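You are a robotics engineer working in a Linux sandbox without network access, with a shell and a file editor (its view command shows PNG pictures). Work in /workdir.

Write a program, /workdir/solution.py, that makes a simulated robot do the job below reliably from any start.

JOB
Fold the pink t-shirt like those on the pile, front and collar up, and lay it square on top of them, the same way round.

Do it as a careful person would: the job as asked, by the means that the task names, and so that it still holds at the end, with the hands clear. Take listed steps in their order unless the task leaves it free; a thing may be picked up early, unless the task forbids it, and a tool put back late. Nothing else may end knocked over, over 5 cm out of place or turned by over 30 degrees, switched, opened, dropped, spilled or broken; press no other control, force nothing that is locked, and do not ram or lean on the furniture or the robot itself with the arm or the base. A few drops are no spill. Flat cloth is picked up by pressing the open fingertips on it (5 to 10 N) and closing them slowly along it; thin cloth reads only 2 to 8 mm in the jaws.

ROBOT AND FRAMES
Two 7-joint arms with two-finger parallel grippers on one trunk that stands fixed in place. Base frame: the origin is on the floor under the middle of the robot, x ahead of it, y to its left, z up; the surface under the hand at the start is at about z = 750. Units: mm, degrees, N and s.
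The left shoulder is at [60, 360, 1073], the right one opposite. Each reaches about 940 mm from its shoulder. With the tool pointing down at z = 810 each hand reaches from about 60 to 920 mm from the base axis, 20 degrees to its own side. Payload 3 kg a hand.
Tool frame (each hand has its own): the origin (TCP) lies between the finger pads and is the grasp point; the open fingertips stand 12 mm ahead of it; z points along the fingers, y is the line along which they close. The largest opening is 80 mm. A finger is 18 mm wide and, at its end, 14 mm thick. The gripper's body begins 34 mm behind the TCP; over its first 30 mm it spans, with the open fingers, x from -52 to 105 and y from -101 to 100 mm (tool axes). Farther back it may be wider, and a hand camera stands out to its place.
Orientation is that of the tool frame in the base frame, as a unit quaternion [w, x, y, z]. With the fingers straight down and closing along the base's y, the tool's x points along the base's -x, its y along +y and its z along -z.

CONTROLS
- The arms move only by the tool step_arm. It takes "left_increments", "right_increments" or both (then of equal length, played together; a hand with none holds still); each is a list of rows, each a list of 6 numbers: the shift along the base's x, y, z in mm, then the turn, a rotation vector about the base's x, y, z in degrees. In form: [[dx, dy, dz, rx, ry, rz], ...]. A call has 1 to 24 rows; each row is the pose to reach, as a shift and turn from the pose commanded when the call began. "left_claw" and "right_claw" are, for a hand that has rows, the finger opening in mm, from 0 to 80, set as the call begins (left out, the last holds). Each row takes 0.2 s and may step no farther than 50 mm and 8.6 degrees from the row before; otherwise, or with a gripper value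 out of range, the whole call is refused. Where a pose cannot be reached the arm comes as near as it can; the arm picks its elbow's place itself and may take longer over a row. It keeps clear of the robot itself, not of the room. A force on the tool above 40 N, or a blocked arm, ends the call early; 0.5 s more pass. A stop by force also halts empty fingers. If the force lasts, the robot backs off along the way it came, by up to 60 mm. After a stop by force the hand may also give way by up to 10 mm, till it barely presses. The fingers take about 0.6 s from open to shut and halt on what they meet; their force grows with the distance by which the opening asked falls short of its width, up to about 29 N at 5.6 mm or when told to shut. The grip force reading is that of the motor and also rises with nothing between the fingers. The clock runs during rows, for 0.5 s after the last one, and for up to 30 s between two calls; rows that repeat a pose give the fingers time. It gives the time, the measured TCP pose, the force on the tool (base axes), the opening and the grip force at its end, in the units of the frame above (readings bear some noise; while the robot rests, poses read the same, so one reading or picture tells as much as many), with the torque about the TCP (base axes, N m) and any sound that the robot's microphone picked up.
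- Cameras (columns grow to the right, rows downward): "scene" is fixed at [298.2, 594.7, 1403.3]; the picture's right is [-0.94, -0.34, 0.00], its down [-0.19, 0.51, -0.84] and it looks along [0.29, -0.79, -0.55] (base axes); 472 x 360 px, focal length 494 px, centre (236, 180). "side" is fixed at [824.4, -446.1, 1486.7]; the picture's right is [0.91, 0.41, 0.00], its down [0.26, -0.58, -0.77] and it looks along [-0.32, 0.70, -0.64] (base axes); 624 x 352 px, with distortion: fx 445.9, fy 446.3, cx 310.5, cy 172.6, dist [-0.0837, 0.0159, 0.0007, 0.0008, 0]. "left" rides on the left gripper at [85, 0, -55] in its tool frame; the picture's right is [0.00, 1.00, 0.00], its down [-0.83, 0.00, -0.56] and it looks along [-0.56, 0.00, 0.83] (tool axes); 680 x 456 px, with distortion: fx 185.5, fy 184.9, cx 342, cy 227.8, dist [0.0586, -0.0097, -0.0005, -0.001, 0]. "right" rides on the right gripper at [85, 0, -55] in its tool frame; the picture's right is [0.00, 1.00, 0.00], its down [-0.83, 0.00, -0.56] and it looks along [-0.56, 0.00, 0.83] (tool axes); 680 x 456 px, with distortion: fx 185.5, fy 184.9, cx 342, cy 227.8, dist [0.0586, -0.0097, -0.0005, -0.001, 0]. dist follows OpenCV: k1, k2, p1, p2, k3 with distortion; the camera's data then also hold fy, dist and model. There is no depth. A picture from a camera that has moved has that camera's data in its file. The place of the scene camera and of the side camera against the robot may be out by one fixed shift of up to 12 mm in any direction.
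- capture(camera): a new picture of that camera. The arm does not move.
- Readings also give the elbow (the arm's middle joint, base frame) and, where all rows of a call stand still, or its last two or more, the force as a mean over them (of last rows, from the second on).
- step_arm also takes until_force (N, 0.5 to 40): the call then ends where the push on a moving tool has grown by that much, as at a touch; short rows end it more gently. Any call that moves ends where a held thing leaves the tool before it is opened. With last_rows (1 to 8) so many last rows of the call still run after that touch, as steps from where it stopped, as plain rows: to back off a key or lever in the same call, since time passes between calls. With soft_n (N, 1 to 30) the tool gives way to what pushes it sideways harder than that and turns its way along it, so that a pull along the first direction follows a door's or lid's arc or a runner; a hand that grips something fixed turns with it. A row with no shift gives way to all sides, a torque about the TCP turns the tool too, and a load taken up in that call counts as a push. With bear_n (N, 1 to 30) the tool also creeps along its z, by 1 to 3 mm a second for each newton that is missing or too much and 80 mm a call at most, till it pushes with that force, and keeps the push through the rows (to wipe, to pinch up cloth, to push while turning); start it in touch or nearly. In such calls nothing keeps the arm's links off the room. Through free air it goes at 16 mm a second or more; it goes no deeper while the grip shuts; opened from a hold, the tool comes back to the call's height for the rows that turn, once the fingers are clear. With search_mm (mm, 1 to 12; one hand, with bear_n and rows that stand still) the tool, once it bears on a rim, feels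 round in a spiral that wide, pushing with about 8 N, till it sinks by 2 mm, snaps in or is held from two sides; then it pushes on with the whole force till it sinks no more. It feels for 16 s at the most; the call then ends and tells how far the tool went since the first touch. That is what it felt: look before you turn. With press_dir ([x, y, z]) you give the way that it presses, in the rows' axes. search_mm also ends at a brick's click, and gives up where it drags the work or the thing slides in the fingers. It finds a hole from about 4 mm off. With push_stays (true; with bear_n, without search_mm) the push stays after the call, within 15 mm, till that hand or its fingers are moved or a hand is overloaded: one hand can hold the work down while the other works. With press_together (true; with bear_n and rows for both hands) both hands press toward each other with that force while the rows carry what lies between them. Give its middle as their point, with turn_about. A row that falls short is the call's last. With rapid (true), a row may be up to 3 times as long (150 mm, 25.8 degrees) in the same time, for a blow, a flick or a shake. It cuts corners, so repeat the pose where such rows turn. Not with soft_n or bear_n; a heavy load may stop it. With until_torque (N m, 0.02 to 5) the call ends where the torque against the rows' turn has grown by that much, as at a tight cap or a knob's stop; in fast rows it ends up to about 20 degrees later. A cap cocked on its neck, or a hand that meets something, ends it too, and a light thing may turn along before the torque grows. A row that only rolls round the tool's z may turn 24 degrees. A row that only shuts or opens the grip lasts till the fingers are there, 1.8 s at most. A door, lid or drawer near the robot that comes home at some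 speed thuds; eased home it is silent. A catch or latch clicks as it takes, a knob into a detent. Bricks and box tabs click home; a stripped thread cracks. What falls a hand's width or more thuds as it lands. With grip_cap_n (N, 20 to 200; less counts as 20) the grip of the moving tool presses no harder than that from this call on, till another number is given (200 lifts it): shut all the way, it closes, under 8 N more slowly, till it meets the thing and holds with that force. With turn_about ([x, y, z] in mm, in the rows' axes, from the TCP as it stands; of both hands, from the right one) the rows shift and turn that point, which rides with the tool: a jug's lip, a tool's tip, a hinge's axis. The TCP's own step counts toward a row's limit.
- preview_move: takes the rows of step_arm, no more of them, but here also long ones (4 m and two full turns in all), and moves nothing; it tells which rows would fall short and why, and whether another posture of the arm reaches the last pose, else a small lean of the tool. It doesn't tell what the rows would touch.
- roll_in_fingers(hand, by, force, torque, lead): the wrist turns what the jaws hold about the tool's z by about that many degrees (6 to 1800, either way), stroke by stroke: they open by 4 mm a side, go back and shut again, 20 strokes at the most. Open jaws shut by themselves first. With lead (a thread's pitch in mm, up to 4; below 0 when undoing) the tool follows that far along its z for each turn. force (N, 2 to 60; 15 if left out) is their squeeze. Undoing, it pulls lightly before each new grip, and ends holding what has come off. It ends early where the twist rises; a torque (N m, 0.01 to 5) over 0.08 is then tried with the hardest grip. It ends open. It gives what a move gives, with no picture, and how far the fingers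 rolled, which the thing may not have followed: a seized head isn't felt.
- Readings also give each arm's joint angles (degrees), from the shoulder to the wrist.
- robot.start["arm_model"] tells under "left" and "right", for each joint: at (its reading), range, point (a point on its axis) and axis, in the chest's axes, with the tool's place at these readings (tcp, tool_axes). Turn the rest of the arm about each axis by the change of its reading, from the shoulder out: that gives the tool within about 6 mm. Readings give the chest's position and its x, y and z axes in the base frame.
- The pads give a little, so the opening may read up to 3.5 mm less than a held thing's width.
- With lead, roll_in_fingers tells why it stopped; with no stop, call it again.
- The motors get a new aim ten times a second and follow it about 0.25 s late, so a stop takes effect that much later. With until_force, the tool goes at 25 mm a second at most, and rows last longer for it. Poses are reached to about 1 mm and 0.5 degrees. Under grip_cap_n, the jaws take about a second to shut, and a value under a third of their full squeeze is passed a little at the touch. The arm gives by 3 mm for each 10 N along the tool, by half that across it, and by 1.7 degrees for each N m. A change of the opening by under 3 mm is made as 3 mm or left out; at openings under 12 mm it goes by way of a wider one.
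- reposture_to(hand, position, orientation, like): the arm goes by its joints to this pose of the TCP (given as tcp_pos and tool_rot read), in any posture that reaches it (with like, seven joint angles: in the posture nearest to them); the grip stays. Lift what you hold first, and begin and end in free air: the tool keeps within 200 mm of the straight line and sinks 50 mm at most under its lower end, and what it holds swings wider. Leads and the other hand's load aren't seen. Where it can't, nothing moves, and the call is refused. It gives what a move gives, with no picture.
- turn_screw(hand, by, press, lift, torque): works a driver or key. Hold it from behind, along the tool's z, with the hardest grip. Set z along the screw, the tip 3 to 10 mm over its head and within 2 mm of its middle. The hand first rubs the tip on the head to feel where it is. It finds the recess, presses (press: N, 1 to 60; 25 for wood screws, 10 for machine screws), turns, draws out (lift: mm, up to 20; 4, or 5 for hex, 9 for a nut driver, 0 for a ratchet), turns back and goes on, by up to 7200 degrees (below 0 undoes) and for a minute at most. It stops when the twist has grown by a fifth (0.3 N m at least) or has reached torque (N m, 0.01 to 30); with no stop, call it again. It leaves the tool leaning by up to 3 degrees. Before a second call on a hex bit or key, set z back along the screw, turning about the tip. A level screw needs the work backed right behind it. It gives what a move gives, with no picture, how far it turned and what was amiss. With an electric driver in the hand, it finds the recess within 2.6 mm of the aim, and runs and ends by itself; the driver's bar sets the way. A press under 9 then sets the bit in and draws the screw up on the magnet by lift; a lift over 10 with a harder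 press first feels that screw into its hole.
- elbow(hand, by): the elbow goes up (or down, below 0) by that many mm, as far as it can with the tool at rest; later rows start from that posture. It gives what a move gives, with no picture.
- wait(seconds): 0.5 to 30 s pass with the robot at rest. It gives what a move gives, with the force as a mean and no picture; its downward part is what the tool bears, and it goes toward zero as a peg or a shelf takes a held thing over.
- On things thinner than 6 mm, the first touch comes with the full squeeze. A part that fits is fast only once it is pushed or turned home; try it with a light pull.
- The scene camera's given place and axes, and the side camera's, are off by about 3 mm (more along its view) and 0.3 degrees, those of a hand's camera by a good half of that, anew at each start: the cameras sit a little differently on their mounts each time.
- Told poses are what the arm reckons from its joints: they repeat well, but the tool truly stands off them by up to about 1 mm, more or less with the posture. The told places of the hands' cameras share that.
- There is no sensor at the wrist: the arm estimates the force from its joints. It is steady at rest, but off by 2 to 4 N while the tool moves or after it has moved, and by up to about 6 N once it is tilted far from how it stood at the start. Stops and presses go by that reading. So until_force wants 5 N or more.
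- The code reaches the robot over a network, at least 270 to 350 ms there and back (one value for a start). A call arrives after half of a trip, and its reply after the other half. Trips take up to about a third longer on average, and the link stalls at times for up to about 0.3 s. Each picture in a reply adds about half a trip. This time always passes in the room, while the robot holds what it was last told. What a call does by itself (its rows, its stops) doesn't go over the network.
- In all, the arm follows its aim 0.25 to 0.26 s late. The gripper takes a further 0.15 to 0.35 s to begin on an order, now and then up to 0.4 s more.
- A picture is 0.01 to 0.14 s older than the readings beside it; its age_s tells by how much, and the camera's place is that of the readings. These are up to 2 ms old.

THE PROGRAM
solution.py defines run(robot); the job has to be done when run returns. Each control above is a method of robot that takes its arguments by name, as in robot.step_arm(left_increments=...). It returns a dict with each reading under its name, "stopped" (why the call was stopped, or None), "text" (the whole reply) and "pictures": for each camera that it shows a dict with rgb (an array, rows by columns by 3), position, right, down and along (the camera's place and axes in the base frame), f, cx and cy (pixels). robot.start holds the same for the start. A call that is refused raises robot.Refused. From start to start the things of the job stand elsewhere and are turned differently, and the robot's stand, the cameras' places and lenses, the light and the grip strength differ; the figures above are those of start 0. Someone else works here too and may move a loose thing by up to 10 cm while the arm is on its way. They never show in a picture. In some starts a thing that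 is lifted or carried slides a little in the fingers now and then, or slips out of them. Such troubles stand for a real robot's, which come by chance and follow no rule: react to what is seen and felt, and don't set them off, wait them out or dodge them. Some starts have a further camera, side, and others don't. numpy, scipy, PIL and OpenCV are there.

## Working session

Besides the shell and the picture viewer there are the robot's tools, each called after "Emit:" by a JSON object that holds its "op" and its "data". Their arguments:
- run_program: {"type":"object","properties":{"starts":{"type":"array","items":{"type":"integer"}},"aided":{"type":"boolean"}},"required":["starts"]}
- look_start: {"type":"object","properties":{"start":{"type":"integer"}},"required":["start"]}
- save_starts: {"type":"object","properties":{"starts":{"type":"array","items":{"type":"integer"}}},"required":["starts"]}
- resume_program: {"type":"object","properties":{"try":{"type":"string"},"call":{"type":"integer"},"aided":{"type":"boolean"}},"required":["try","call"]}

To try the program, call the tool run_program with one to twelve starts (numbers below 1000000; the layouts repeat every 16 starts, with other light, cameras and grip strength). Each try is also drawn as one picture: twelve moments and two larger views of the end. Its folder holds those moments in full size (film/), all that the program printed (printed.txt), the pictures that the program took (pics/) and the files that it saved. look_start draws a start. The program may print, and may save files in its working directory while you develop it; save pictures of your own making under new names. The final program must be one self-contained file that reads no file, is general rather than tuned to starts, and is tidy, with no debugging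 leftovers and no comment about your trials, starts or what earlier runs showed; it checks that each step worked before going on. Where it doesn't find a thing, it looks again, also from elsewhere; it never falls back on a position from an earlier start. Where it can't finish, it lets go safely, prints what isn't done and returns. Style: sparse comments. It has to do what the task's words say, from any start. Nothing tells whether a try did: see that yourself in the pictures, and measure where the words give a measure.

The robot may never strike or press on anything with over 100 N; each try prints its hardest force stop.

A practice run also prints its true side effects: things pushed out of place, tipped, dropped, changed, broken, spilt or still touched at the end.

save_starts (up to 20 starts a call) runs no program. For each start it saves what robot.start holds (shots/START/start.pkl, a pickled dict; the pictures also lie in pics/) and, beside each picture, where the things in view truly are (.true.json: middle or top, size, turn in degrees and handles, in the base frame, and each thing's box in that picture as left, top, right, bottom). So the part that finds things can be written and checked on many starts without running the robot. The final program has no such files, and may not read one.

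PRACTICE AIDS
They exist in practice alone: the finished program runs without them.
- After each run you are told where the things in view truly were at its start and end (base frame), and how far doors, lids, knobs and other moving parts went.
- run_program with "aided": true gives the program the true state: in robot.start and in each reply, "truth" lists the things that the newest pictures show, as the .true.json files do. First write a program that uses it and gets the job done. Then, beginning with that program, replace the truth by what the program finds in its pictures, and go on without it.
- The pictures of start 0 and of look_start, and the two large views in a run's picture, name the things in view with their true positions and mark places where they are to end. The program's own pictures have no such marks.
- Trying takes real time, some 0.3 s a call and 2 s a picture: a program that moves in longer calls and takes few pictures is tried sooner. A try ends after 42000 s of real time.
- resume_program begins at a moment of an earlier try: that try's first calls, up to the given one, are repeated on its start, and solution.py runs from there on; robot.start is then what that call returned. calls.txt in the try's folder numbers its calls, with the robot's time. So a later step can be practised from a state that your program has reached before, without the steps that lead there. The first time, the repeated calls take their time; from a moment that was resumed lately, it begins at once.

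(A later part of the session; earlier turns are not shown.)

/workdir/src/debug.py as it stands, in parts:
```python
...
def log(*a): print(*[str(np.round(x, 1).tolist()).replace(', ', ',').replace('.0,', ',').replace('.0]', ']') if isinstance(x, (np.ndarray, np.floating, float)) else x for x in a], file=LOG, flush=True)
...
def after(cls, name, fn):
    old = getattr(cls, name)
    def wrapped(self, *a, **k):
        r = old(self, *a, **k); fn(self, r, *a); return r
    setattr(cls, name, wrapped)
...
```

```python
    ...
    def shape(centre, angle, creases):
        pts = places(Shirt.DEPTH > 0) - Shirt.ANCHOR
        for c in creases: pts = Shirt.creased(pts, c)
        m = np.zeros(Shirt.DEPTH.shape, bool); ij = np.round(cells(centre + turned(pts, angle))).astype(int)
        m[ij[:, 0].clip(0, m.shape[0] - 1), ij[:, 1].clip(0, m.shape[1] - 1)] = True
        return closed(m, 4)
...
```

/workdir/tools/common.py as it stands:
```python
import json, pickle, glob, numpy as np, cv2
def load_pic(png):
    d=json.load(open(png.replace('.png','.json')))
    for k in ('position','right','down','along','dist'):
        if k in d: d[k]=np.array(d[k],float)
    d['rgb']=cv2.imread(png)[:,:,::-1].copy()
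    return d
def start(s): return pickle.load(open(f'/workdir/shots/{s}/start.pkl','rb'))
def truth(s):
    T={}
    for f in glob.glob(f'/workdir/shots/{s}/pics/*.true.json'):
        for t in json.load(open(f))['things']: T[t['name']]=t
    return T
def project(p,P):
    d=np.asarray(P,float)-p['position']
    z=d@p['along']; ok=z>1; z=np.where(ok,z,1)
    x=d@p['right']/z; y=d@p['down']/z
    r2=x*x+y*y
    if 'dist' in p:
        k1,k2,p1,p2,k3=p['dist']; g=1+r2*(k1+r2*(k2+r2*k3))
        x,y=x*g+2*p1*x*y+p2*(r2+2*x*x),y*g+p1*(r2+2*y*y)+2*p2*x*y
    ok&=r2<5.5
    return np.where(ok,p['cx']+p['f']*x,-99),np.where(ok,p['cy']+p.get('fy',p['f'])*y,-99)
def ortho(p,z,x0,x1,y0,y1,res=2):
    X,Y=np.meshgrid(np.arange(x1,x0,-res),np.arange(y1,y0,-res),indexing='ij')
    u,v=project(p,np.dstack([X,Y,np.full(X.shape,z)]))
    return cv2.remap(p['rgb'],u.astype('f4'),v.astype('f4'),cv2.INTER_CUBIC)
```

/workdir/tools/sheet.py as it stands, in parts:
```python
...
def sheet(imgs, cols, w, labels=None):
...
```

```bash
cd /workdir; for d in runs/013_*; do echo "== $d"; grep -E "VARIANT|SHIRT|SLAB|MISHAP|front|^done|^cap|trouble|crash" $d/log.txt | cut -c1-120; done
```

```text
== runs/013_start0
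VARIANT False True 14.0 (13, 20, 0, 38) (14, 14, 0, 32) (24, 10, 0, 38) (17, 24, 0, 40) (20, 0, 54)
  SHIRT err 56.6 [666.1,74.5,220.4] scale [86,86] crease [0,400] flat True area 30.5
  SHIRT err 5.4 [830.6,-29.5,208.8] scale [93.6,98.9] crease [145.8,25.2] flat False area 78.0
  SHIRT err 5.7 [784.3,-7.3,8.7] scale [104.6,97.1] crease [-4.1,75.2] flat False area 100.7
  front False
  SHIRT err 5.6 [629.4,-9.5,-2.9] scale [100.2,98] crease [264.3,175.2] flat True area 132.9
  front True
  front True
  SHIRT err 5.0 [597,9.4,177.5] scale [98.9,97.2] crease [314.1,186.7] flat True area 128.5
  front False
  SLAB [606,12] angle 177.3 LxW 388.4 249.7 over 25.9 fill 91.1
  SLAB [530,6] angle 180.0 LxW 243.7 268.7 over 25.7 fill 90.5
cap
== runs/013_start1
VARIANT False False 0.0 (12, 12, 45, 42) (12, 12, 45, 40) (24, 10, 0, 38) (17, 14, 0, 44) (33, 0, 50)
  SHIRT err 55.6 [707.7,68.4,225.9] scale [86,86] crease [0,400] flat True area 30.8
  SHIRT err 47.1 [780.5,-5.5,218.3] scale [86,86] crease [0,400] flat True area 57.5
  SHIRT err 3.8 [866,-39.2,306.4] scale [101.9,92] crease [52.9,-2.9] flat False area 74.8
  SHIRT err 4.3 [889.8,27.8,37.6] scale [90.1,102.1] crease [323.3,-31.6] flat False area 77.7
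  SHIRT err 4.9 [778.4,-20.2,-4.3] scale [102.3,97.1] crease [0.4,80.8] flat False area 98.8
  front False
  SHIRT err 6.8 [691.4,3.8,0.9] scale [102.1,93.6] crease [97.9,168.6] flat False area 128.4
  front True
cap
== runs/013_start10
VARIANT True False 0.0 (12, 12, 45, 42) (11, 28, 90, 38) (17, 0, 80, 42) (17, 14, 0, 44) (20, 0, 54)
  SHIRT err 51.7 [458.3,-242.1,148.8] scale [86,86] crease [0,400] flat True area 30.7
  SHIRT err 4.3 [783.1,-214.5,166] scale [95,98.4] crease [208,7] flat False area 75.3
  front False
  SHIRT err 4.5 [558.1,-123.4,323.3] scale [100.1,100.1] crease [100,140] flat False area 125.1
  SHIRT err 2.9 [789.1,-233.2,309.3] scale [103.5,95.7] crease [55.7,8.8] flat False area 80.1
  front False
  SHIRT err 5.6 [580.5,-119,327.6] scale [101.7,95] crease [80,80.5] flat False area 101.0
  MISHAP the cloth slipped out
cap
== runs/013_start12
VARIANT False True 14.0 (13, 28, 0, 40) (11, 28, 90, 38) (24, 10, 0, 38) (17, 14, 0, 44) (12, 0, 44)
  SHIRT err 48.6 [696.2,46.2,230.5] scale [86,86] crease [0,400] flat True area 31.3
  MISHAP an arm fell short
  MISHAP an arm fell short
  MISHAP an arm fell short
  MISHAP an arm fell short
  MISHAP an arm fell short
  MISHAP an arm fell short
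  MISHAP an arm fell short
  MISHAP an arm fell short
  MISHAP an arm fell short
  MISHAP an arm fell short
  MISHAP an arm fell short
  MISHAP an arm fell short
  MISHAP an arm fell short
  MISHAP an arm fell short
  MISHAP an arm fell short
  MISHAP an arm fell short
trouble the shirt would not fold
== runs/013_start13
VARIANT False False 0.0 (13, 20, 0, 38) (24, 14, 0, 32) (24, 10, 0, 38) (22, 30, 0, 46) (20, 0, 54)
  SHIRT err 50.9 [611.1,-236.9,173] scale [86,86] crease [0,400] flat True area 30.9
  MISHAP the cloth slipped out
  SHIRT err 5.0 [797.5,-237.6,222.9] scale [101.3,101.7] crease [140.5,41.3] flat False area 92.5
  SHIRT err 4.3 [747.4,-213.9,9.9] scale [102.5,98.2] crease [-0.8,89.2] flat False area 103.8
  front False
  SHIRT err 5.4 [669.4,-157.1,10.5] scale [98.7,99.2] crease [84.4,199.6] flat True area 133.0
  front True
  front True
  SHIRT err 7.5 [653.5,-200.2,195.7] scale [94.3,95.8] crease [309.4,182.7] flat True area 119.5
  front False
  SHIRT err 6.3 [664.1,-210.3,197.8] scale [92.7,97.1] crease [90,188.3] flat True area 123.2
  front False
cap
== runs/013_start15
VARIANT False True 5.0 (12, 12, 45, 42) (14, 14, 0, 32) (34, 8, 0, 40) (17, 24, 0, 40) (14, 90, 50)
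  SHIRT err 47.7 [569.4,-201.8,137.9] scale [86,86] crease [0,400] flat True area 31.3
  SHIRT err 6.8 [850.7,-287.6,35.2] scale [96.1,93.3] crease [332.4,13.9] flat False area 70.1
  SHIRT err 47.1 [752.4,-222,151.2] scale [86,86] crease [0,400] flat True area 48.1
  SHIRT err 5.0 [809.9,-272.5,140.8] scale [101.3,97.1] crease [223.6,43.6] flat False area 88.3
  SHIRT err 6.1 [736.8,-241.4,11.7] scale [110.4,94.8] crease [-2.6,85.1] flat False area 104.7
  front False
  SHIRT err 5.7 [688,-182.7,21.1] scale [102.7,94.4] crease [95.7,160.8] flat False area 129.7
  front True
  SHIRT err 7.0 [620,-192.5,196.3] scale [101.7,96.6] crease [270.1,124.9] flat False area 119.9
cap
== runs/013_start2
VARIANT False True 5.0 (13, 28, 0, 40) (11, 28, 90, 38) (34, 8, 0, 40) (22, 30, 0, 46) (14, 90, 50)
  SHIRT err 56.2 [689.5,-165.3,242.5] scale [86,86] crease [0,400] flat True area 31.7
  SHIRT err 8.4 [778.5,-264.6,146.7] scale [103.4,94] crease [218.1,16.3] flat False area 80.1
  SHIRT err 4.3 [708.1,-252.8,7.9] scale [103.4,97.7] crease [357.9,85.1] flat False area 102.0
  front False
  SHIRT err 6.2 [614.7,-218,17.9] scale [99.6,97.4] crease [96.7,180.3] flat True area 133.2
  front True
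  front True
  SHIRT err 7.2 [614.8,-208.1,194.8] scale [90.1,94.8] crease [0,400] flat True area 120.7
  front False
  SHIRT err 8.8 [628.2,-203.5,195.7] scale [86,94] crease [0,400] flat True area 114.6
  front False
  SHIRT err 10.0 [637.8,-205.7,196.8] scale [86.2,94.9] crease [0,400] flat True area 113.7
cap
== runs/013_start43
VARIANT True True 5.0 (13, 28, 0, 40) (24, 14, 0, 32) (17, 0, 80, 42) (22, 30, 0, 46) (33, 0, 50)
  SHIRT err 54.1 [597.1,-317.1,129.8] scale [86,86] crease [0,400] flat True area 31.1
  SHIRT err 6.2 [798.3,-232.2,248.2] scale [98.6,86.2] crease [123,21.3] flat False area 71.2
  MISHAP the cloth slipped out
  SHIRT err 3.6 [784.1,-212,146.8] scale [100.7,98.4] crease [219.1,18] flat False area 82.7
  SHIRT err 6.5 [713,-206.1,7.9] scale [101.4,97.5] crease [362.4,83.7] flat False area 99.6
  front False
  SHIRT err 7.1 [543.8,-123.1,324.3] scale [97.5,99.4] crease [289.1,200.1] flat True area 128.1
  front True
  SHIRT err 12.3 [547.4,-90.5,216.3] scale [100.9,94.6] crease [183.3,146.5] flat False area 112.8
  MISHAP stopped in row 1 (right hand): the force on the tool passed its limit at 51 N (the readings are from after the 
cap
== runs/013_start5
VARIANT False True 14.0 (12, 12, 45, 42) (24, 14, 0, 32) (34, 8, 0, 40) (22, 30, 0, 46) (12, 0, 44)
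  SHIRT err 48.5 [680.9,-292.7,212.5] scale [86,86] crease [0,400] flat True area 30.6
  SHIRT err 5.4 [785.6,-305.7,41.5] scale [99,89.6] crease [336.4,13.1] flat False area 68.9
  SHIRT err 4.6 [750.4,-323.4,143.5] scale [98.6,96.4] crease [225,47.9] flat False area 87.3
  SHIRT err 5.4 [689.8,-308.5,9.3] scale [103.8,96.2] crease [-0.1,86.4] flat False area 101.0
  front False
  SHIRT err 5.1 [627.9,-263.9,18.7] scale [102.6,92.4] crease [97.5,170.7] flat True area 128.0
  front True
  front True
  SHIRT err 8.5 [575.1,-236.5,192.8] scale [95.6,87.3] crease [263.5,141] flat False area 106.3
  SHIRT err 4.0 [752.9,-331.9,159.1] scale [90.6,98.3] crease [211.7,45.5] flat False area 82.6
cap
== runs/013_start6
VARIANT False False 0.0 (13, 28, 0, 40) (14, 14, 0, 32) (17, 0, 80, 42) (17, 24, 0, 40) (33, 0, 50)
  SHIRT err 56.7 [696.7,-163.4,240.3] scale [86,86] crease [0,400] flat True area 31.0
  SHIRT err 4.0 [841.8,-209.5,41.2] scale [93.3,102.4] crease [328.1,-21.2] flat False area 78.9
  SHIRT err 3.9 [750.2,-210.9,7.5] scale [104.5,101] crease [0.7,78.3] flat False area 105.0
  front False
  SHIRT err 6.6 [644.1,-180.7,14.8] scale [99.1,97.8] crease [95.4,174.4] flat True area 132.4
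  front True
  SHIRT err 7.4 [635.3,-195.4,194.7] scale [93.6,97.6] crease [305.5,192.4] flat True area 122.5
  front False
  SHIRT err 7.8 [637.8,-181.5,192.1] scale [92.7,96.2] crease [304.6,180] flat True area 118.6
  front False
  SHIRT err 9.6 [649.6,-191.7,197.1] scale [91.1,97.6] crease [308.5,192.6] flat True area 117.6
  front False
  SHIRT err 12.2 [675.2,-233.7,119] scale [114,86.8] crease [173.6,99.9] flat False area 114.3
cap
== runs/013_start7
VARIANT True True 14.0 (13, 20, 0, 38) (12, 12, 45, 40) (34, 8, 0, 40) (17, 24, 0, 40) (12, 0, 44)
  SHIRT err 52.8 [480.6,-231.4,164.1] scale [86,86] crease [0,400] flat True area 31.3
  SHIRT err 4.4 [806,-210.5,41.8] scale [100.6,91.4] crease [334.5,-0.8] flat False area 72.5
  front False
  SHIRT err 14.4 [556.5,-133.1,321.9] scale [100.4,87.1] crease [331.7,89.4] flat False area 89.5
  SHIRT err 5.3 [784,-189,238.6] scale [98.8,99.3] crease [133,8.9] flat False area 78.0
  SHIRT err 51.4 [766.2,-210,10.7] scale [86,94.6] crease [0,400] flat True area 55.0
cap
== runs/013_start9
VARIANT False True 5.0 (13, 20, 0, 38) (12, 12, 45, 40) (17, 0, 80, 42) (17, 14, 0, 44) (14, 90, 50)
  SHIRT err 52.3 [555.9,-201.7,169.1] scale [86,86] crease [0,400] flat True area 31.1
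  SHIRT err 6.4 [799.9,-281.9,251] scale [98.3,86] crease [119.6,24.6] flat False area 71.6
  SHIRT err 6.5 [619.8,-318.2,195] scale [95,99.2] crease [83.9,99.9] flat False area 104.2
  SHIRT err 5.7 [744.4,-284.2,16.2] scale [96.9,97.5] crease [-2.9,71.1] flat False area 90.9
  front False
  SHIRT err 5.0 [650.5,-210.4,22.9] scale [101.1,98.4] crease [92.3,177.8] flat True area 134.9
  front True
  front True
  SHIRT err 4.3 [622.3,-204.5,192.1] scale [97.7,97.8] crease [262,180.7] flat True area 131.3
  front False
cap
```

```bash
cd /workdir; cat tools/top.py; ls runs/013_start0 | tr '\n' ' '; grep -v "cap" runs/013_start0/log.txt | cut -c1-160
```

```text
import sys,pickle; sys.path.insert(0,'/workdir/tools')
from common import *; from sheet import sheet
def top(f,res=1.2,size=660,z=755,centre=None,marks=True):
    p,t=pickle.load(open(f,'rb'))
    if centre is None:
        sys.path.insert(0,'/workdir/src'); import core
        v=core.View(p); m=core.biggest(core.opened(v.pink,8)); P=core.places(m)
        centre=np.round((P.min(0)+P.max(0))/2,-1) if len(P) else np.array([600,-200])
    x0,x1,y0,y1=centre[0]-size/2,centre[0]+size/2,centre[1]-size/2,centre[1]+size/2
    im=ortho(p,z,x0,x1,y0,y1,res)[:,:,::-1].copy()
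    im=np.clip(im*(150/np.percentile(im,85)),0,255).astype(np.uint8)
    px=lambda q:(int((y1-q[1])/res),int((x1-q[0])/res))
    for x in range(int(x0//100+1)*100,int(x1),100):
        cv2.putText(im,str(x),(0,px((x,0))[1]+4),0,0.35,(255,255,255),1)
        for y in range(int(y0//100+1)*100,int(y1),100): cv2.circle(im,px((x,y)),1,(255,255,255),-1)
    for y in range(int(y0//100+1)*100,int(y1),100): cv2.putText(im,str(y),(px((0,y))[0]-12,im.shape[0]-3),0,0.35,(255,255,255),1)
    if t and marks:
        for q,c in zip(t['own_corners']+[t['neck']],[(255,0,0),(255,255,0),(0,255,0),(0,255,255),(0,0,0)]): cv2.circle(im,px(q),3,c,1)
    return im
if __name__=='__main__':
    cols,w=int(sys.argv[1]),int(sys.argv[2]); fs=sys.argv[3:]
    cv2.imwrite('/workdir/v/a.png',sheet([top(f,660/w) for f in fs],cols,w,[f.split('start')[-1][:-4] for f in fs]))
calls.txt cap002_left.pkl cap003_right.pkl cap005_right.pkl cap009_right.pkl cap013_left.pkl cap020_left.pkl cap021_right.pkl cap029_left.pkl cap030_right.pkl cap038_left.pkl cap039_right.pkl cap047_left.pkl cap048_right.pkl cap054_left.pkl cap055_right.pkl cap061_left.pkl cap062_right.pkl cap068_left.pkl cap069_right.pkl cap075_left.pkl cap076_right.pkl cap084_left.pkl cap085_right.pkl cap087_right.pkl film film.png log.txt peek034_scene.pkl peek036_left.pkl peek043_scene.pkl peek045_left.pkl peek052_left.pkl peek059_left.pkl peek066_right.pkl peek073_right.pkl peek082_left.pkl pics printed.txt solution.py VARIANT False True 14.0 (13, 20, 0, 38) (14, 14, 0, 32) (24, 10, 0, 38) (17, 24, 0, 40) (20, 0, 54)
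#1 look<survey t=2.6 +2.6 2r 5s l [615,226,1162] f[-2,2,1] g80.0 j3=5 | r [615,-133,1162] f[0,0,0] g80.0 j3=8 
#4 find_pile t=6.8 +4.2 3r 8s r [585,-435,1092] f[1,-2,1] g80.0 j3=-4 
  PILE [537.7,-416.7] angle 2.5 LxW 209.0 173.4
  SHIRT err 56.6 [666.1,74.5,220.4] scale [86,86] crease [0,400] flat True area 30.5
#6 press<pinch t=10.4 +3.6 6r 90s l [570,111,776] f[-1,0,4] g49.9 j3=6 | r [532,-268,1162] f[0,0,0] g80.0 j3=4 
#7 pinch<pick_up t=16.3 +5.9 1r 340s l [569,111,776] f[-2,0,3] g6.1 j3=6 
  place 124.8 [510,-130] 60.0
#8 take_lowest_point<open_out t=22.5 +6.2 21r 260s l [745,275,893] f[0,1,-1] g5.1 j3=4 | r [577,-71,1052] f[0,0,0] g60.2 j3=13 
#10 press<pinch t=25.6 +3.1 7r 87s r [697,75,766] f[0,0,6] g42.2 j3=17 
#11 pinch<take_lowest_point t=31.5 +5.9 1r 172s r [697,76,766] f[0,0,5] g5.1 j3=17 
  place 133.4 [510,110] -60.0
#12 take_lowest_point<open_out t=38.6 +7.1 22r 237s l [578,50,1052] f[-1,1,1] g59.8 j3=18 | r [744,-297,891] f[1,-1,1] g5.1 j3=10 
#14 press<pinch t=41.5 +2.9 6r 157s l [578,18,767] f[-1,0,10] g41.9 j3=15 
#15 pinch<take_lowest_point t=47.4 +5.9 1r 315s l [578,18,767] f[-1,-1,10] g6.7 j3=15 
  place 79.3 [820,-20] 0
#16 stretch_and_lay<open_out t=50.5 +3.1 6r 115s l [469,170,1152] f[-1,0,-2] g6.1 j3=20 | r [471,-210,1152] f[0,-1,-1] g5.1 j3=16 
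#17 stretch_and_lay<open_out t=54.8 +4.3 18r 212s l [470,242,1152] f[-1,-2,-1] g6.1 j3=14 | r [471,-280,1151] f[1,3,0] g4.5 j3=12 stopped in row 16 (right hand)
#18 stretch_and_lay<open_out t=57.8 +3.0 10r 105s l [820,228,780] f[0,-2,1] g6.1 j3=9 | r [821,-268,780] f[0,1,1] g4.5 j3=8 
#19 look<let_go t=61.6 +3.8 8r 53s l [688,159,1161] f[-1,1,1] g46.1 j3=2 | r [688,-201,1162] f[1,0,1] g45.4 j3=0 
  SHIRT err 5.4 [830.6,-29.5,208.8] scale [93.6,98.9] crease [145.8,25.2] flat False area 78.0
#22 press<pinch t=66.4 +4.8 8r 41s l [651,128,765] f[-2,1,7] g41.9 j3=7 | r [819,-270,764] f[0,0,0] g41.6 j3=9 
#23 press<pinch t=67.5 +1.1 1r 25s l [651,128,765] f[-2,2,8] g41.9 j3=7 | r [819,-270,762] f[-1,0,4] g41.6 j3=9 
#24 pinch<spread t=70.4 +2.9 1r 98s l [651,129,765] f[-2,2,9] g3.5 j3=7 | r [819,-270,762] f[1,0,4] g3.8 j3=9 
  place 79.3 [820,-20] 0
#25 stretch_and_lay<spread t=73.7 +3.3 7r 254s l [470,195,1153] f[1,1,-1] g3.5 j3=11 | r [470,-236,1154] f[0,1,0] g3.8 j3=15 
#26 stretch_and_lay<spread t=76.6 +2.9 13r 411s l [470,235,1153] f[-1,-3,0] g3.5 j3=8 | r [470,-276,1153] f[0,4,0] g3.8 j3=12 stopped in row 10 (left hand): the
#27 stretch_and_lay<spread t=80.3 +3.7 10r 640s l [820,222,778] f[0,-2,0] g3.5 j3=5 | r [819,-262,778] f[0,1,0] g3.8 j3=8 
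#28 look<let_go t=83.5 +3.2 8r 146s l [688,161,1162] f[-1,0,0] g45.4 j3=-3 | r [686,-201,1161] f[0,0,1] g45.8 j3=0 
  SHIRT err 5.7 [784.3,-7.3,8.7] scale [104.6,97.1] crease [-4.1,75.2] flat False area 100.7
  front False
  place 63.8 [620,0] 0
#31 press<pinch t=88.8 +5.3 9r 52s l [574,102,766] f[0,1,6] g37.8 j3=5 | r [625,-174,765] f[0,0,5] g37.8 j3=10 
#32 pinch<lay_by_hem t=94.7 +5.9 1r 292s l [574,103,766] f[-1,0,7] g3.5 j3=5 | r [626,-174,765] f[1,0,7] g3.2 j3=10 
#33 lay_by_hem<spread t=97.8 +3.1 10r 144s l [879,145,1180] f[0,0,2] g3.5 j3=8 | r [878,-146,1180] f[1,-1,1] g3.2 j3=12 
#35 lay_by_hem<spread t=101.7 +3.9 12r 108s l [442,144,774] f[0,0,2] g3.5 j3=6 | r [440,-144,773] f[0,-1,0] g3.2 j3=9 
#37 look<let_go t=105.4 +3.7 8r 39s l [638,180,1161] f[-1,1,-1] g45.8 j3=3 | r [636,-181,1161] f[1,0,0] g46.1 j3=8 
  SHIRT err 5.6 [629.4,-9.5,-2.9] scale [100.2,98] crease [264.3,175.2] flat True area 132.9
  front True
  front True
  place 51.8 [590,0] 180
#40 press<pinch t=110.5 +5.1 8r 21s l [451,143,765] f[0,-1,11] g37.8 j3=6 | r [435,-139,765] f[1,0,5] g38.4 j3=9 
#41 pinch<lay_by_hem t=113.6 +3.1 1r 85s l [450,143,765] f[0,0,8] g4.5 j3=5 | r [436,-138,764] f[1,-1,8] g3.8 j3=8 
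#42 lay_by_hem<spread t=116.3 +2.7 9r 85s l [325,143,1182] f[0,-1,0] g4.5 j3=13 | r [324,-144,1182] f[0,0,0] g3.8 j3=15 
#44 lay_by_hem<spread t=120.5 +4.2 13r 118s l [768,143,774] f[-1,1,2] g4.5 j3=6 | r [766,-144,773] f[0,0,0] g3.8 j3=8 
#46 look<let_go t=124.9 +4.4 8r 57s l [608,180,1162] f[0,0,-1] g45.4 j3=-2 | r [607,-181,1161] f[0,0,0] g45.8 j3=0 
  SHIRT err 5.0 [597,9.4,177.5] scale [98.9,97.2] crease [314.1,186.7] flat True area 128.5
  front False
#49 press<pinch t=128.6 +3.7 6r 20s l [782,141,767] f[-3,0,8] g31.4 j3=-3 | r [539,-392,1161] f[0,0,0] g45.8 j3=-8 
#50 pinch<fold t=134.5 +5.9 1r 168s l [782,140,768] f[-2,1,9] g4.8 j3=-3 
#51 fold<fold_side t=137.3 +2.8 8r 43s l [772,100,774] f[-1,1,2] g4.5 j3=1 
#53 look<let_go t=140.3 +3.0 6r 27s l [615,189,1161] f[1,0,-1] g40.6 j3=-1 | r [614,-172,1161] f[1,-1,0] g45.8 j3=1 
#56 press<pinch t=143.8 +3.5 6r 11s l [576,178,766] f[-2,0,12] g37.4 j3=0 | r [539,-391,1161] f[1,-1,0] g45.8 j3=-7 
#57 pinch<fold t=149.6 +5.8 1r 108s l [576,177,766] f[0,-2,9] g8.3 j3=0 
#58 fold<fold_side t=152.9 +3.3 8r 92s l [571,73,774] f[-1,1,4] g4.5 j3=0 
#60 look<let_go t=156.2 +3.3 6r 93s l [614,191,1161] f[0,2,-1] g40.3 j3=-3 | r [613,-169,1160] f[0,-1,-1] g45.8 j3=3 
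#63 press<pinch t=159.5 +3.3 6r 15s l [539,410,1161] f[0,1,2] g40.3 j3=-12 | r [782,-124,766] f[0,0,8] g31.7 j3=0 
#64 pinch<fold t=161.8 +2.3 1r 55s r [782,-123,767] f[2,-1,8] g3.8 j3=0 
#65 fold<fold_side t=164.4 +2.6 8r 68s r [777,-98,774] f[0,0,1] g3.5 j3=4 
#67 look<let_go t=168.3 +3.9 6r 44s l [614,192,1161] f[1,1,2] g40.3 j3=-1 | r [613,-172,1161] f[0,-2,0] g39.7 j3=2 
#70 press<pinch t=173.1 +4.8 6r 53s l [539,410,1161] f[0,0,0] g40.3 j3=-10 | r [503,-208,764] f[0,-1,10] g36.8 j3=1 
#71 pinch<fold t=175.3 +2.2 1r 42s r [504,-208,765] f[0,0,10] g2.9 j3=1 
#72 fold<fold_side t=178.6 +3.3 8r 79s r [499,1,774] f[1,0,0] g2.9 j3=4 
#74 look<let_go t=182.4 +3.8 6r 37s l [614,191,1163] f[1,1,0] g40.3 j3=0 | r [613,-172,1162] f[1,1,0] g39.7 j3=1 
  SLAB [606,12] angle 177.3 LxW 388.4 249.7 over 25.9 fill 91.1
#77 press<pinch t=187.1 +4.7 8r 23s l [771,133,768] f[-1,0,2] g40.3 j3=12 | r [748,-130,768] f[0,0,0] g39.7 j3=14 
#78 press<pinch t=188.8 +1.7 1r 24s l [771,133,767] f[1,0,5] g39.0 j3=12 | r [748,-130,766] f[0,0,3] g39.7 j3=14 
#79 press<pinch t=189.9 +1.1 1r 19s l [771,133,767] f[1,0,6] g40.0 j3=12 | r [749,-129,766] f[-1,-1,11] g40.0 j3=13 
#80 pinch<fold t=193.0 +3.1 1r 58s l [771,132,767] f[-1,0,7] g4.2 j3=12 | r [749,-129,766] f[0,0,9] g4.5 j3=14 
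#81 fold<fold_half t=195.6 +2.6 8r 52s l [541,144,781] f[2,2,0] g4.2 j3=20 | r [535,-119,781] f[0,-1,1] g4.5 j3=23 
#83 look<let_go t=200.1 +4.5 8r 45s l [542,196,1161] f[-1,0,2] g40.3 j3=16 | r [541,-165,1162] f[0,-1,-1] g40.3 j3=18 
  SLAB [530,6] angle 180.0 LxW 243.7 268.7 over 25.7 fill 90.5
#86 find_pile t=202.9 +2.8 3r 3s r [578,-417,1092] f[1,0,0] g40.3 j3=4 
  PILE [537.6,-415.5] angle 2.5 LxW 209.0 173.5
#88 press<pinch t=206.3 +3.4 8r 18s l [594,387,1161] f[-1,1,1] g40.3 j3=6 | r [631,6,768] f[1,0,2] g54.4 j3=20 
```

```bash
cd /workdir && d=runs/013_start0; python tools/top.py 4 440 $d/cap021_right.pkl $d/cap030_right.pkl $d/cap039_right.pkl $d/cap048_right.pkl $d/cap055_right.pkl $d/cap062_right.pkl $d/cap069_right.pkl $d/cap076_right.pkl $d/cap085_right.pkl runs/013_start9/cap0{39,48,57}*_right.pkl 2>&1 | tail -n 2; ls runs/013_start9 | tr '\n' ' '
```

```text
                    ~~~~^^^^^^^^
FileNotFoundError: [Errno 2] No such file or directory: 'runs/013_start9/cap039*_right.pkl'
calls.txt cap002_left.pkl cap003_right.pkl cap005_right.pkl cap009_left.pkl cap014_right.pkl cap021_left.pkl cap022_right.pkl cap030_left.pkl cap031_right.pkl cap036_left.pkl cap041_right.pkl cap048_left.pkl cap049_right.pkl cap057_left.pkl cap058_right.pkl cap066_left.pkl cap067_right.pkl cap073_left.pkl cap074_right.pkl cap080_left.pkl cap081_right.pkl cap087_left.pkl cap088_right.pkl film film.png log.txt peek053_scene.pkl peek055_left.pkl peek062_scene.pkl peek064_left.pkl peek071_right.pkl peek078_right.pkl peek085_right.pkl pics printed.txt solution.py 
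```

```bash
cd /workdir && d=runs/013_start0; e=runs/013_start9; python tools/top.py 4 440 $d/cap021_right.pkl $d/cap030_right.pkl $d/cap039_right.pkl $d/cap048_right.pkl $d/cap055_right.pkl $d/cap062_right.pkl $d/cap069_right.pkl $d/cap076_right.pkl $d/cap085_right.pkl $e/cap074_right.pkl $e/cap081_right.pkl $e/cap088_right.pkl 2>&1 | tail -n 2
```

```text
(no output)
```

View /workdir/v/a.png

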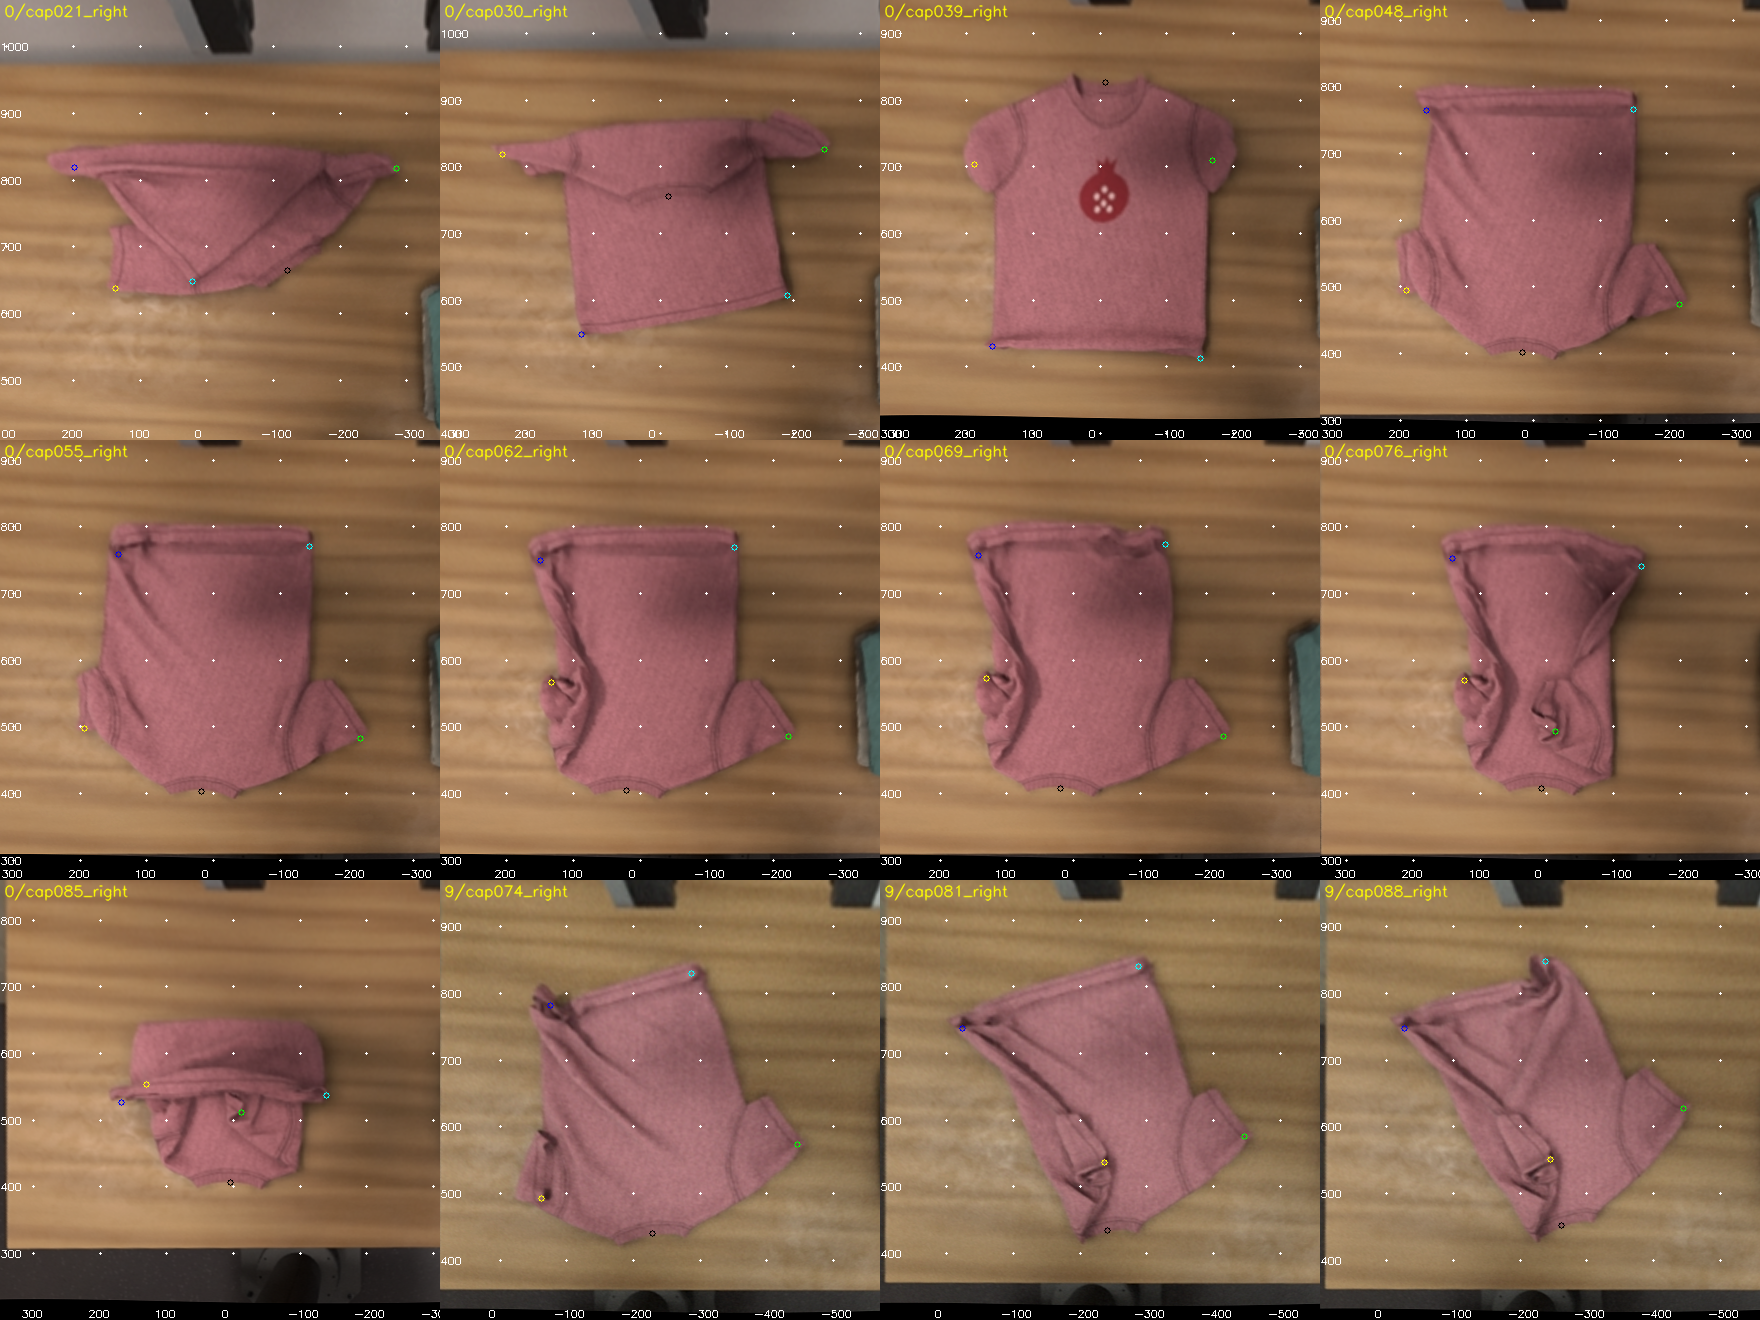

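```bash
cd /workdir && cat > tools/after.py <<'E'
# after.py RUN word [nth...]: the right-camera captures that follow a call whose name contains word
import sys,glob,re
run,word=sys.argv[1:3]; nth=[int(x) for x in sys.argv[3:]]
for d in sorted(glob.glob('/workdir/runs/%s_*'%run),key=lambda d:int(d.split('start')[1])):
    hit=False; out=[]
    for l in open(d+'/log.txt'):
        if re.match(r'#\d+ \S*'+word,l): hit=True
        m=re.match(r'#(\d+) cap right',l)
        if m and hit: out.append('%s/cap%03d_right.pkl'%(d,int(m[1]))); hit=False
    print(*[f for i,f in enumerate(out) if not nth or i in nth],end=' ')
E
python tools/top.py 6 320 $(python tools/after.py 013 lay_by_hem)
```

```text
(no output)
```

View /workdir/v/a.png

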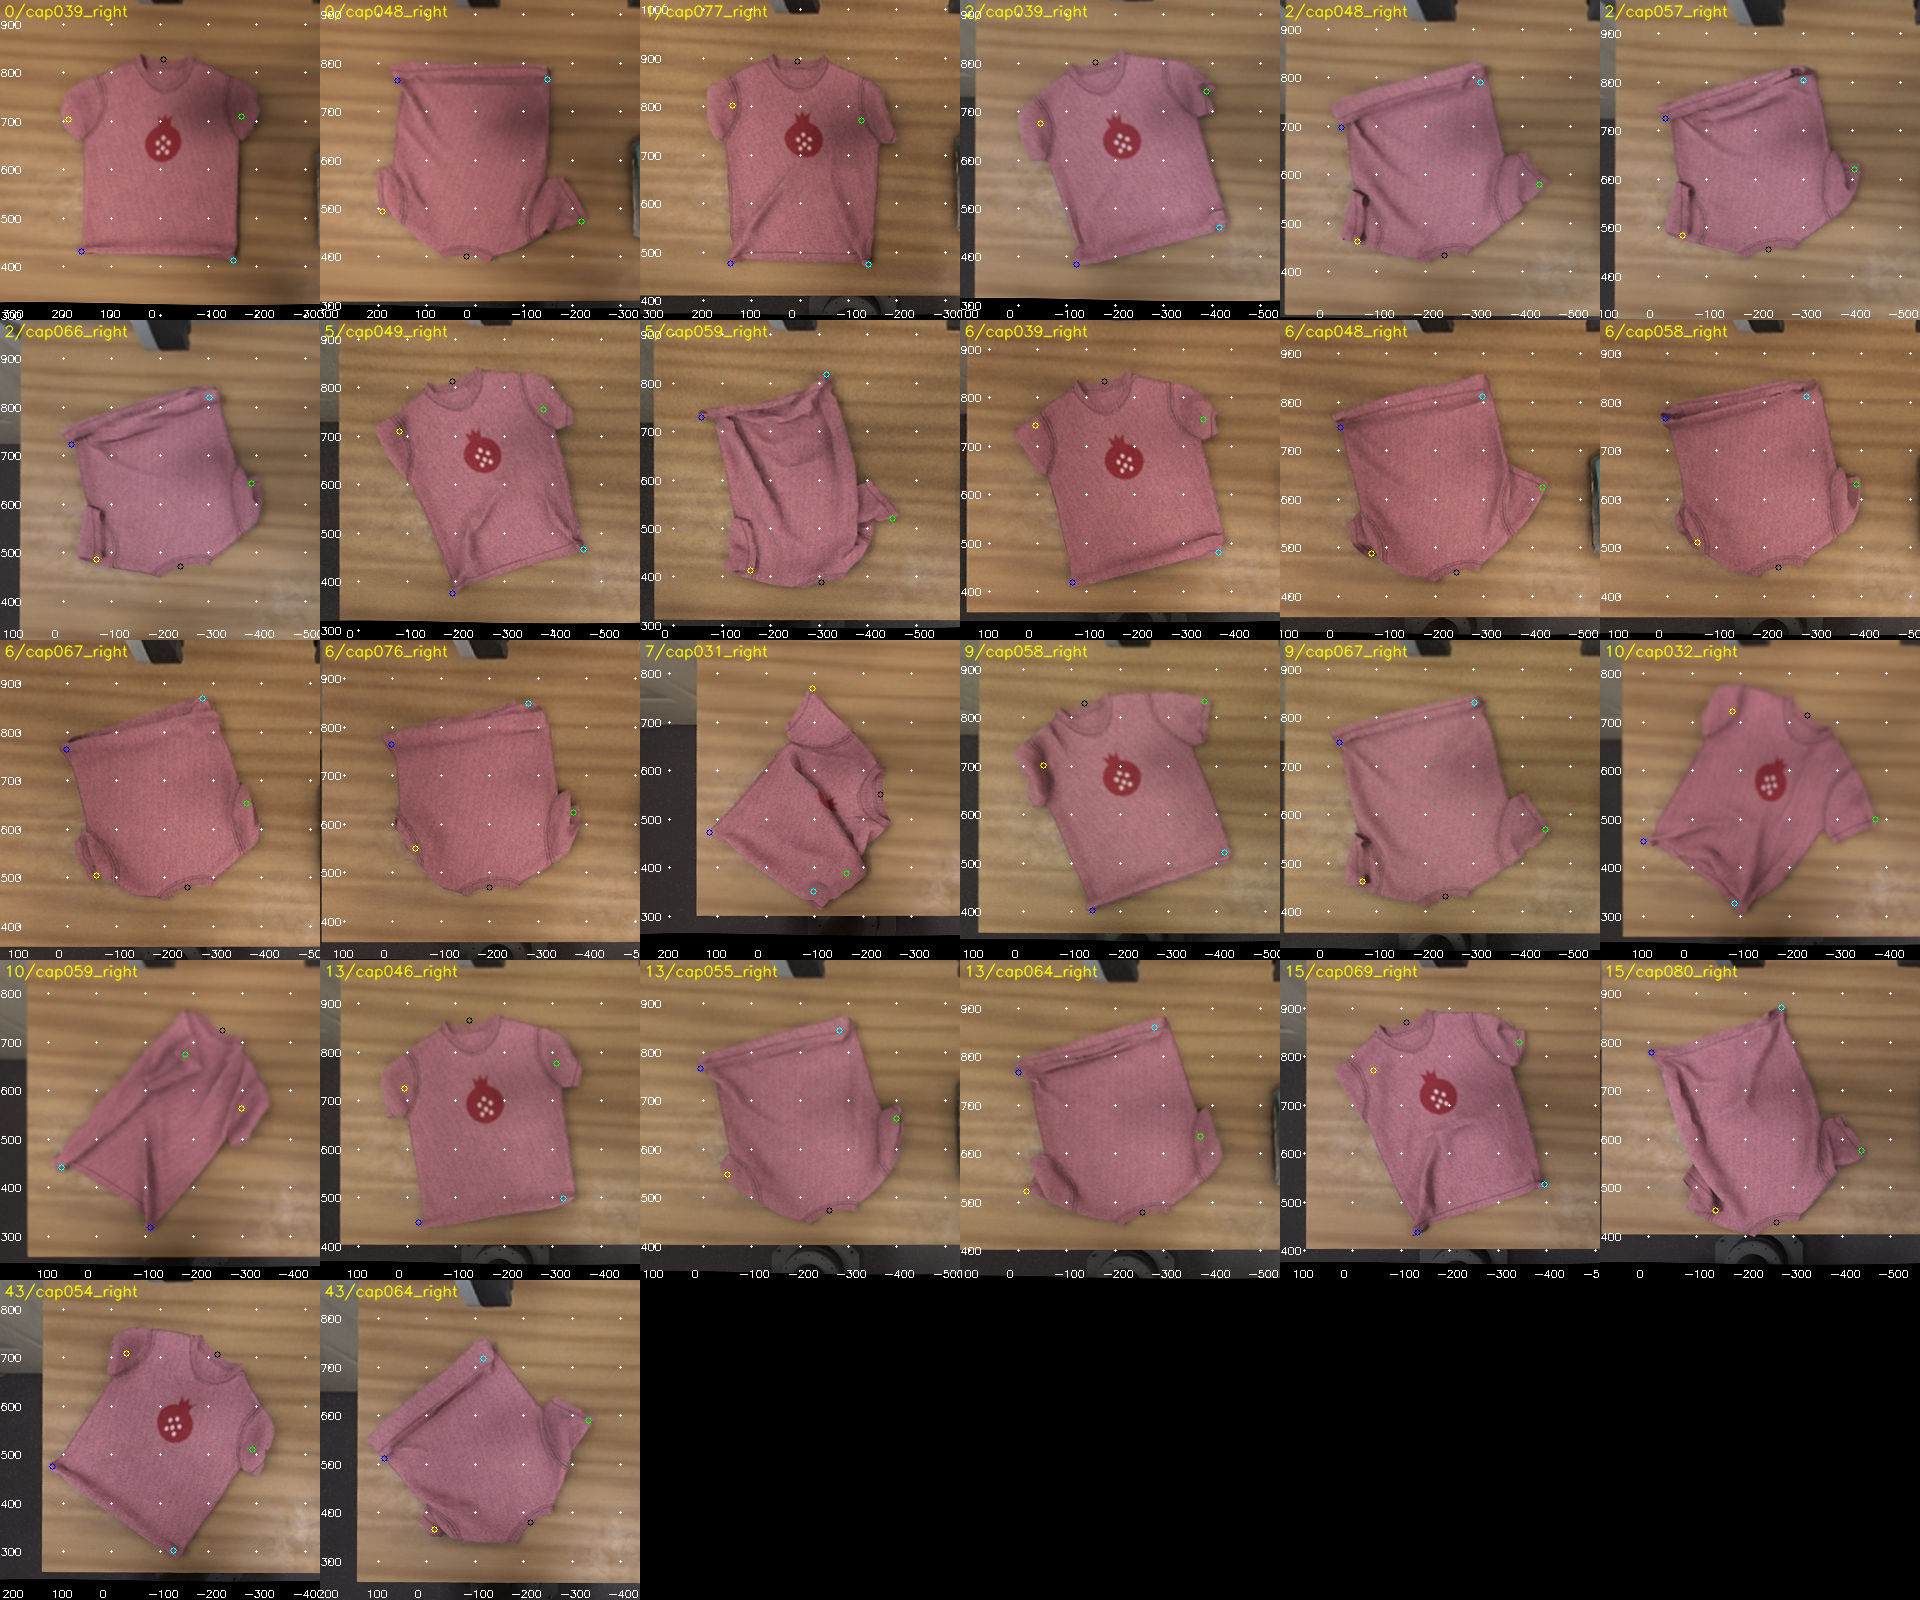

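```bash
cd /workdir && cat > tools/raw.py <<'E'
# raw.py cols width crop files...: raw pictures; crop = x0,y0,x1,y1 as fractions for hand cameras
import sys,pickle; sys.path.insert(0,'/workdir/tools')
from common import *; from sheet import sheet
cols,w=int(sys.argv[1]),int(sys.argv[2]); c=[float(x) for x in sys.argv[3].split(',')]; fs=sys.argv[4:]; ims=[]
for f in fs:
    im=pickle.load(open(f,'rb'))[0]['rgb'][:,:,::-1]; H,W=im.shape[:2]
    if 'scene' not in f: im=im[int(c[1]*H):int(c[3]*H),int(c[0]*W):int(c[2]*W)]
    im=np.clip(im*(170/np.percentile(im,90)),0,255).astype(np.uint8)
    ims.append(cv2.resize(im,(w,int(w*.75)),interpolation=cv2.INTER_CUBIC))
cv2.imwrite('/workdir/v/a.png',sheet(ims,cols,w,[f.split('start')[-1][:-4] for f in fs]))
E
d=runs/013_start0; python tools/raw.py 4 470 0.3,0.3,0.7,0.75 $d/peek*.pkl runs/013_start9/peek0{62,71,78}*.pkl
```

```text
(no output)
```

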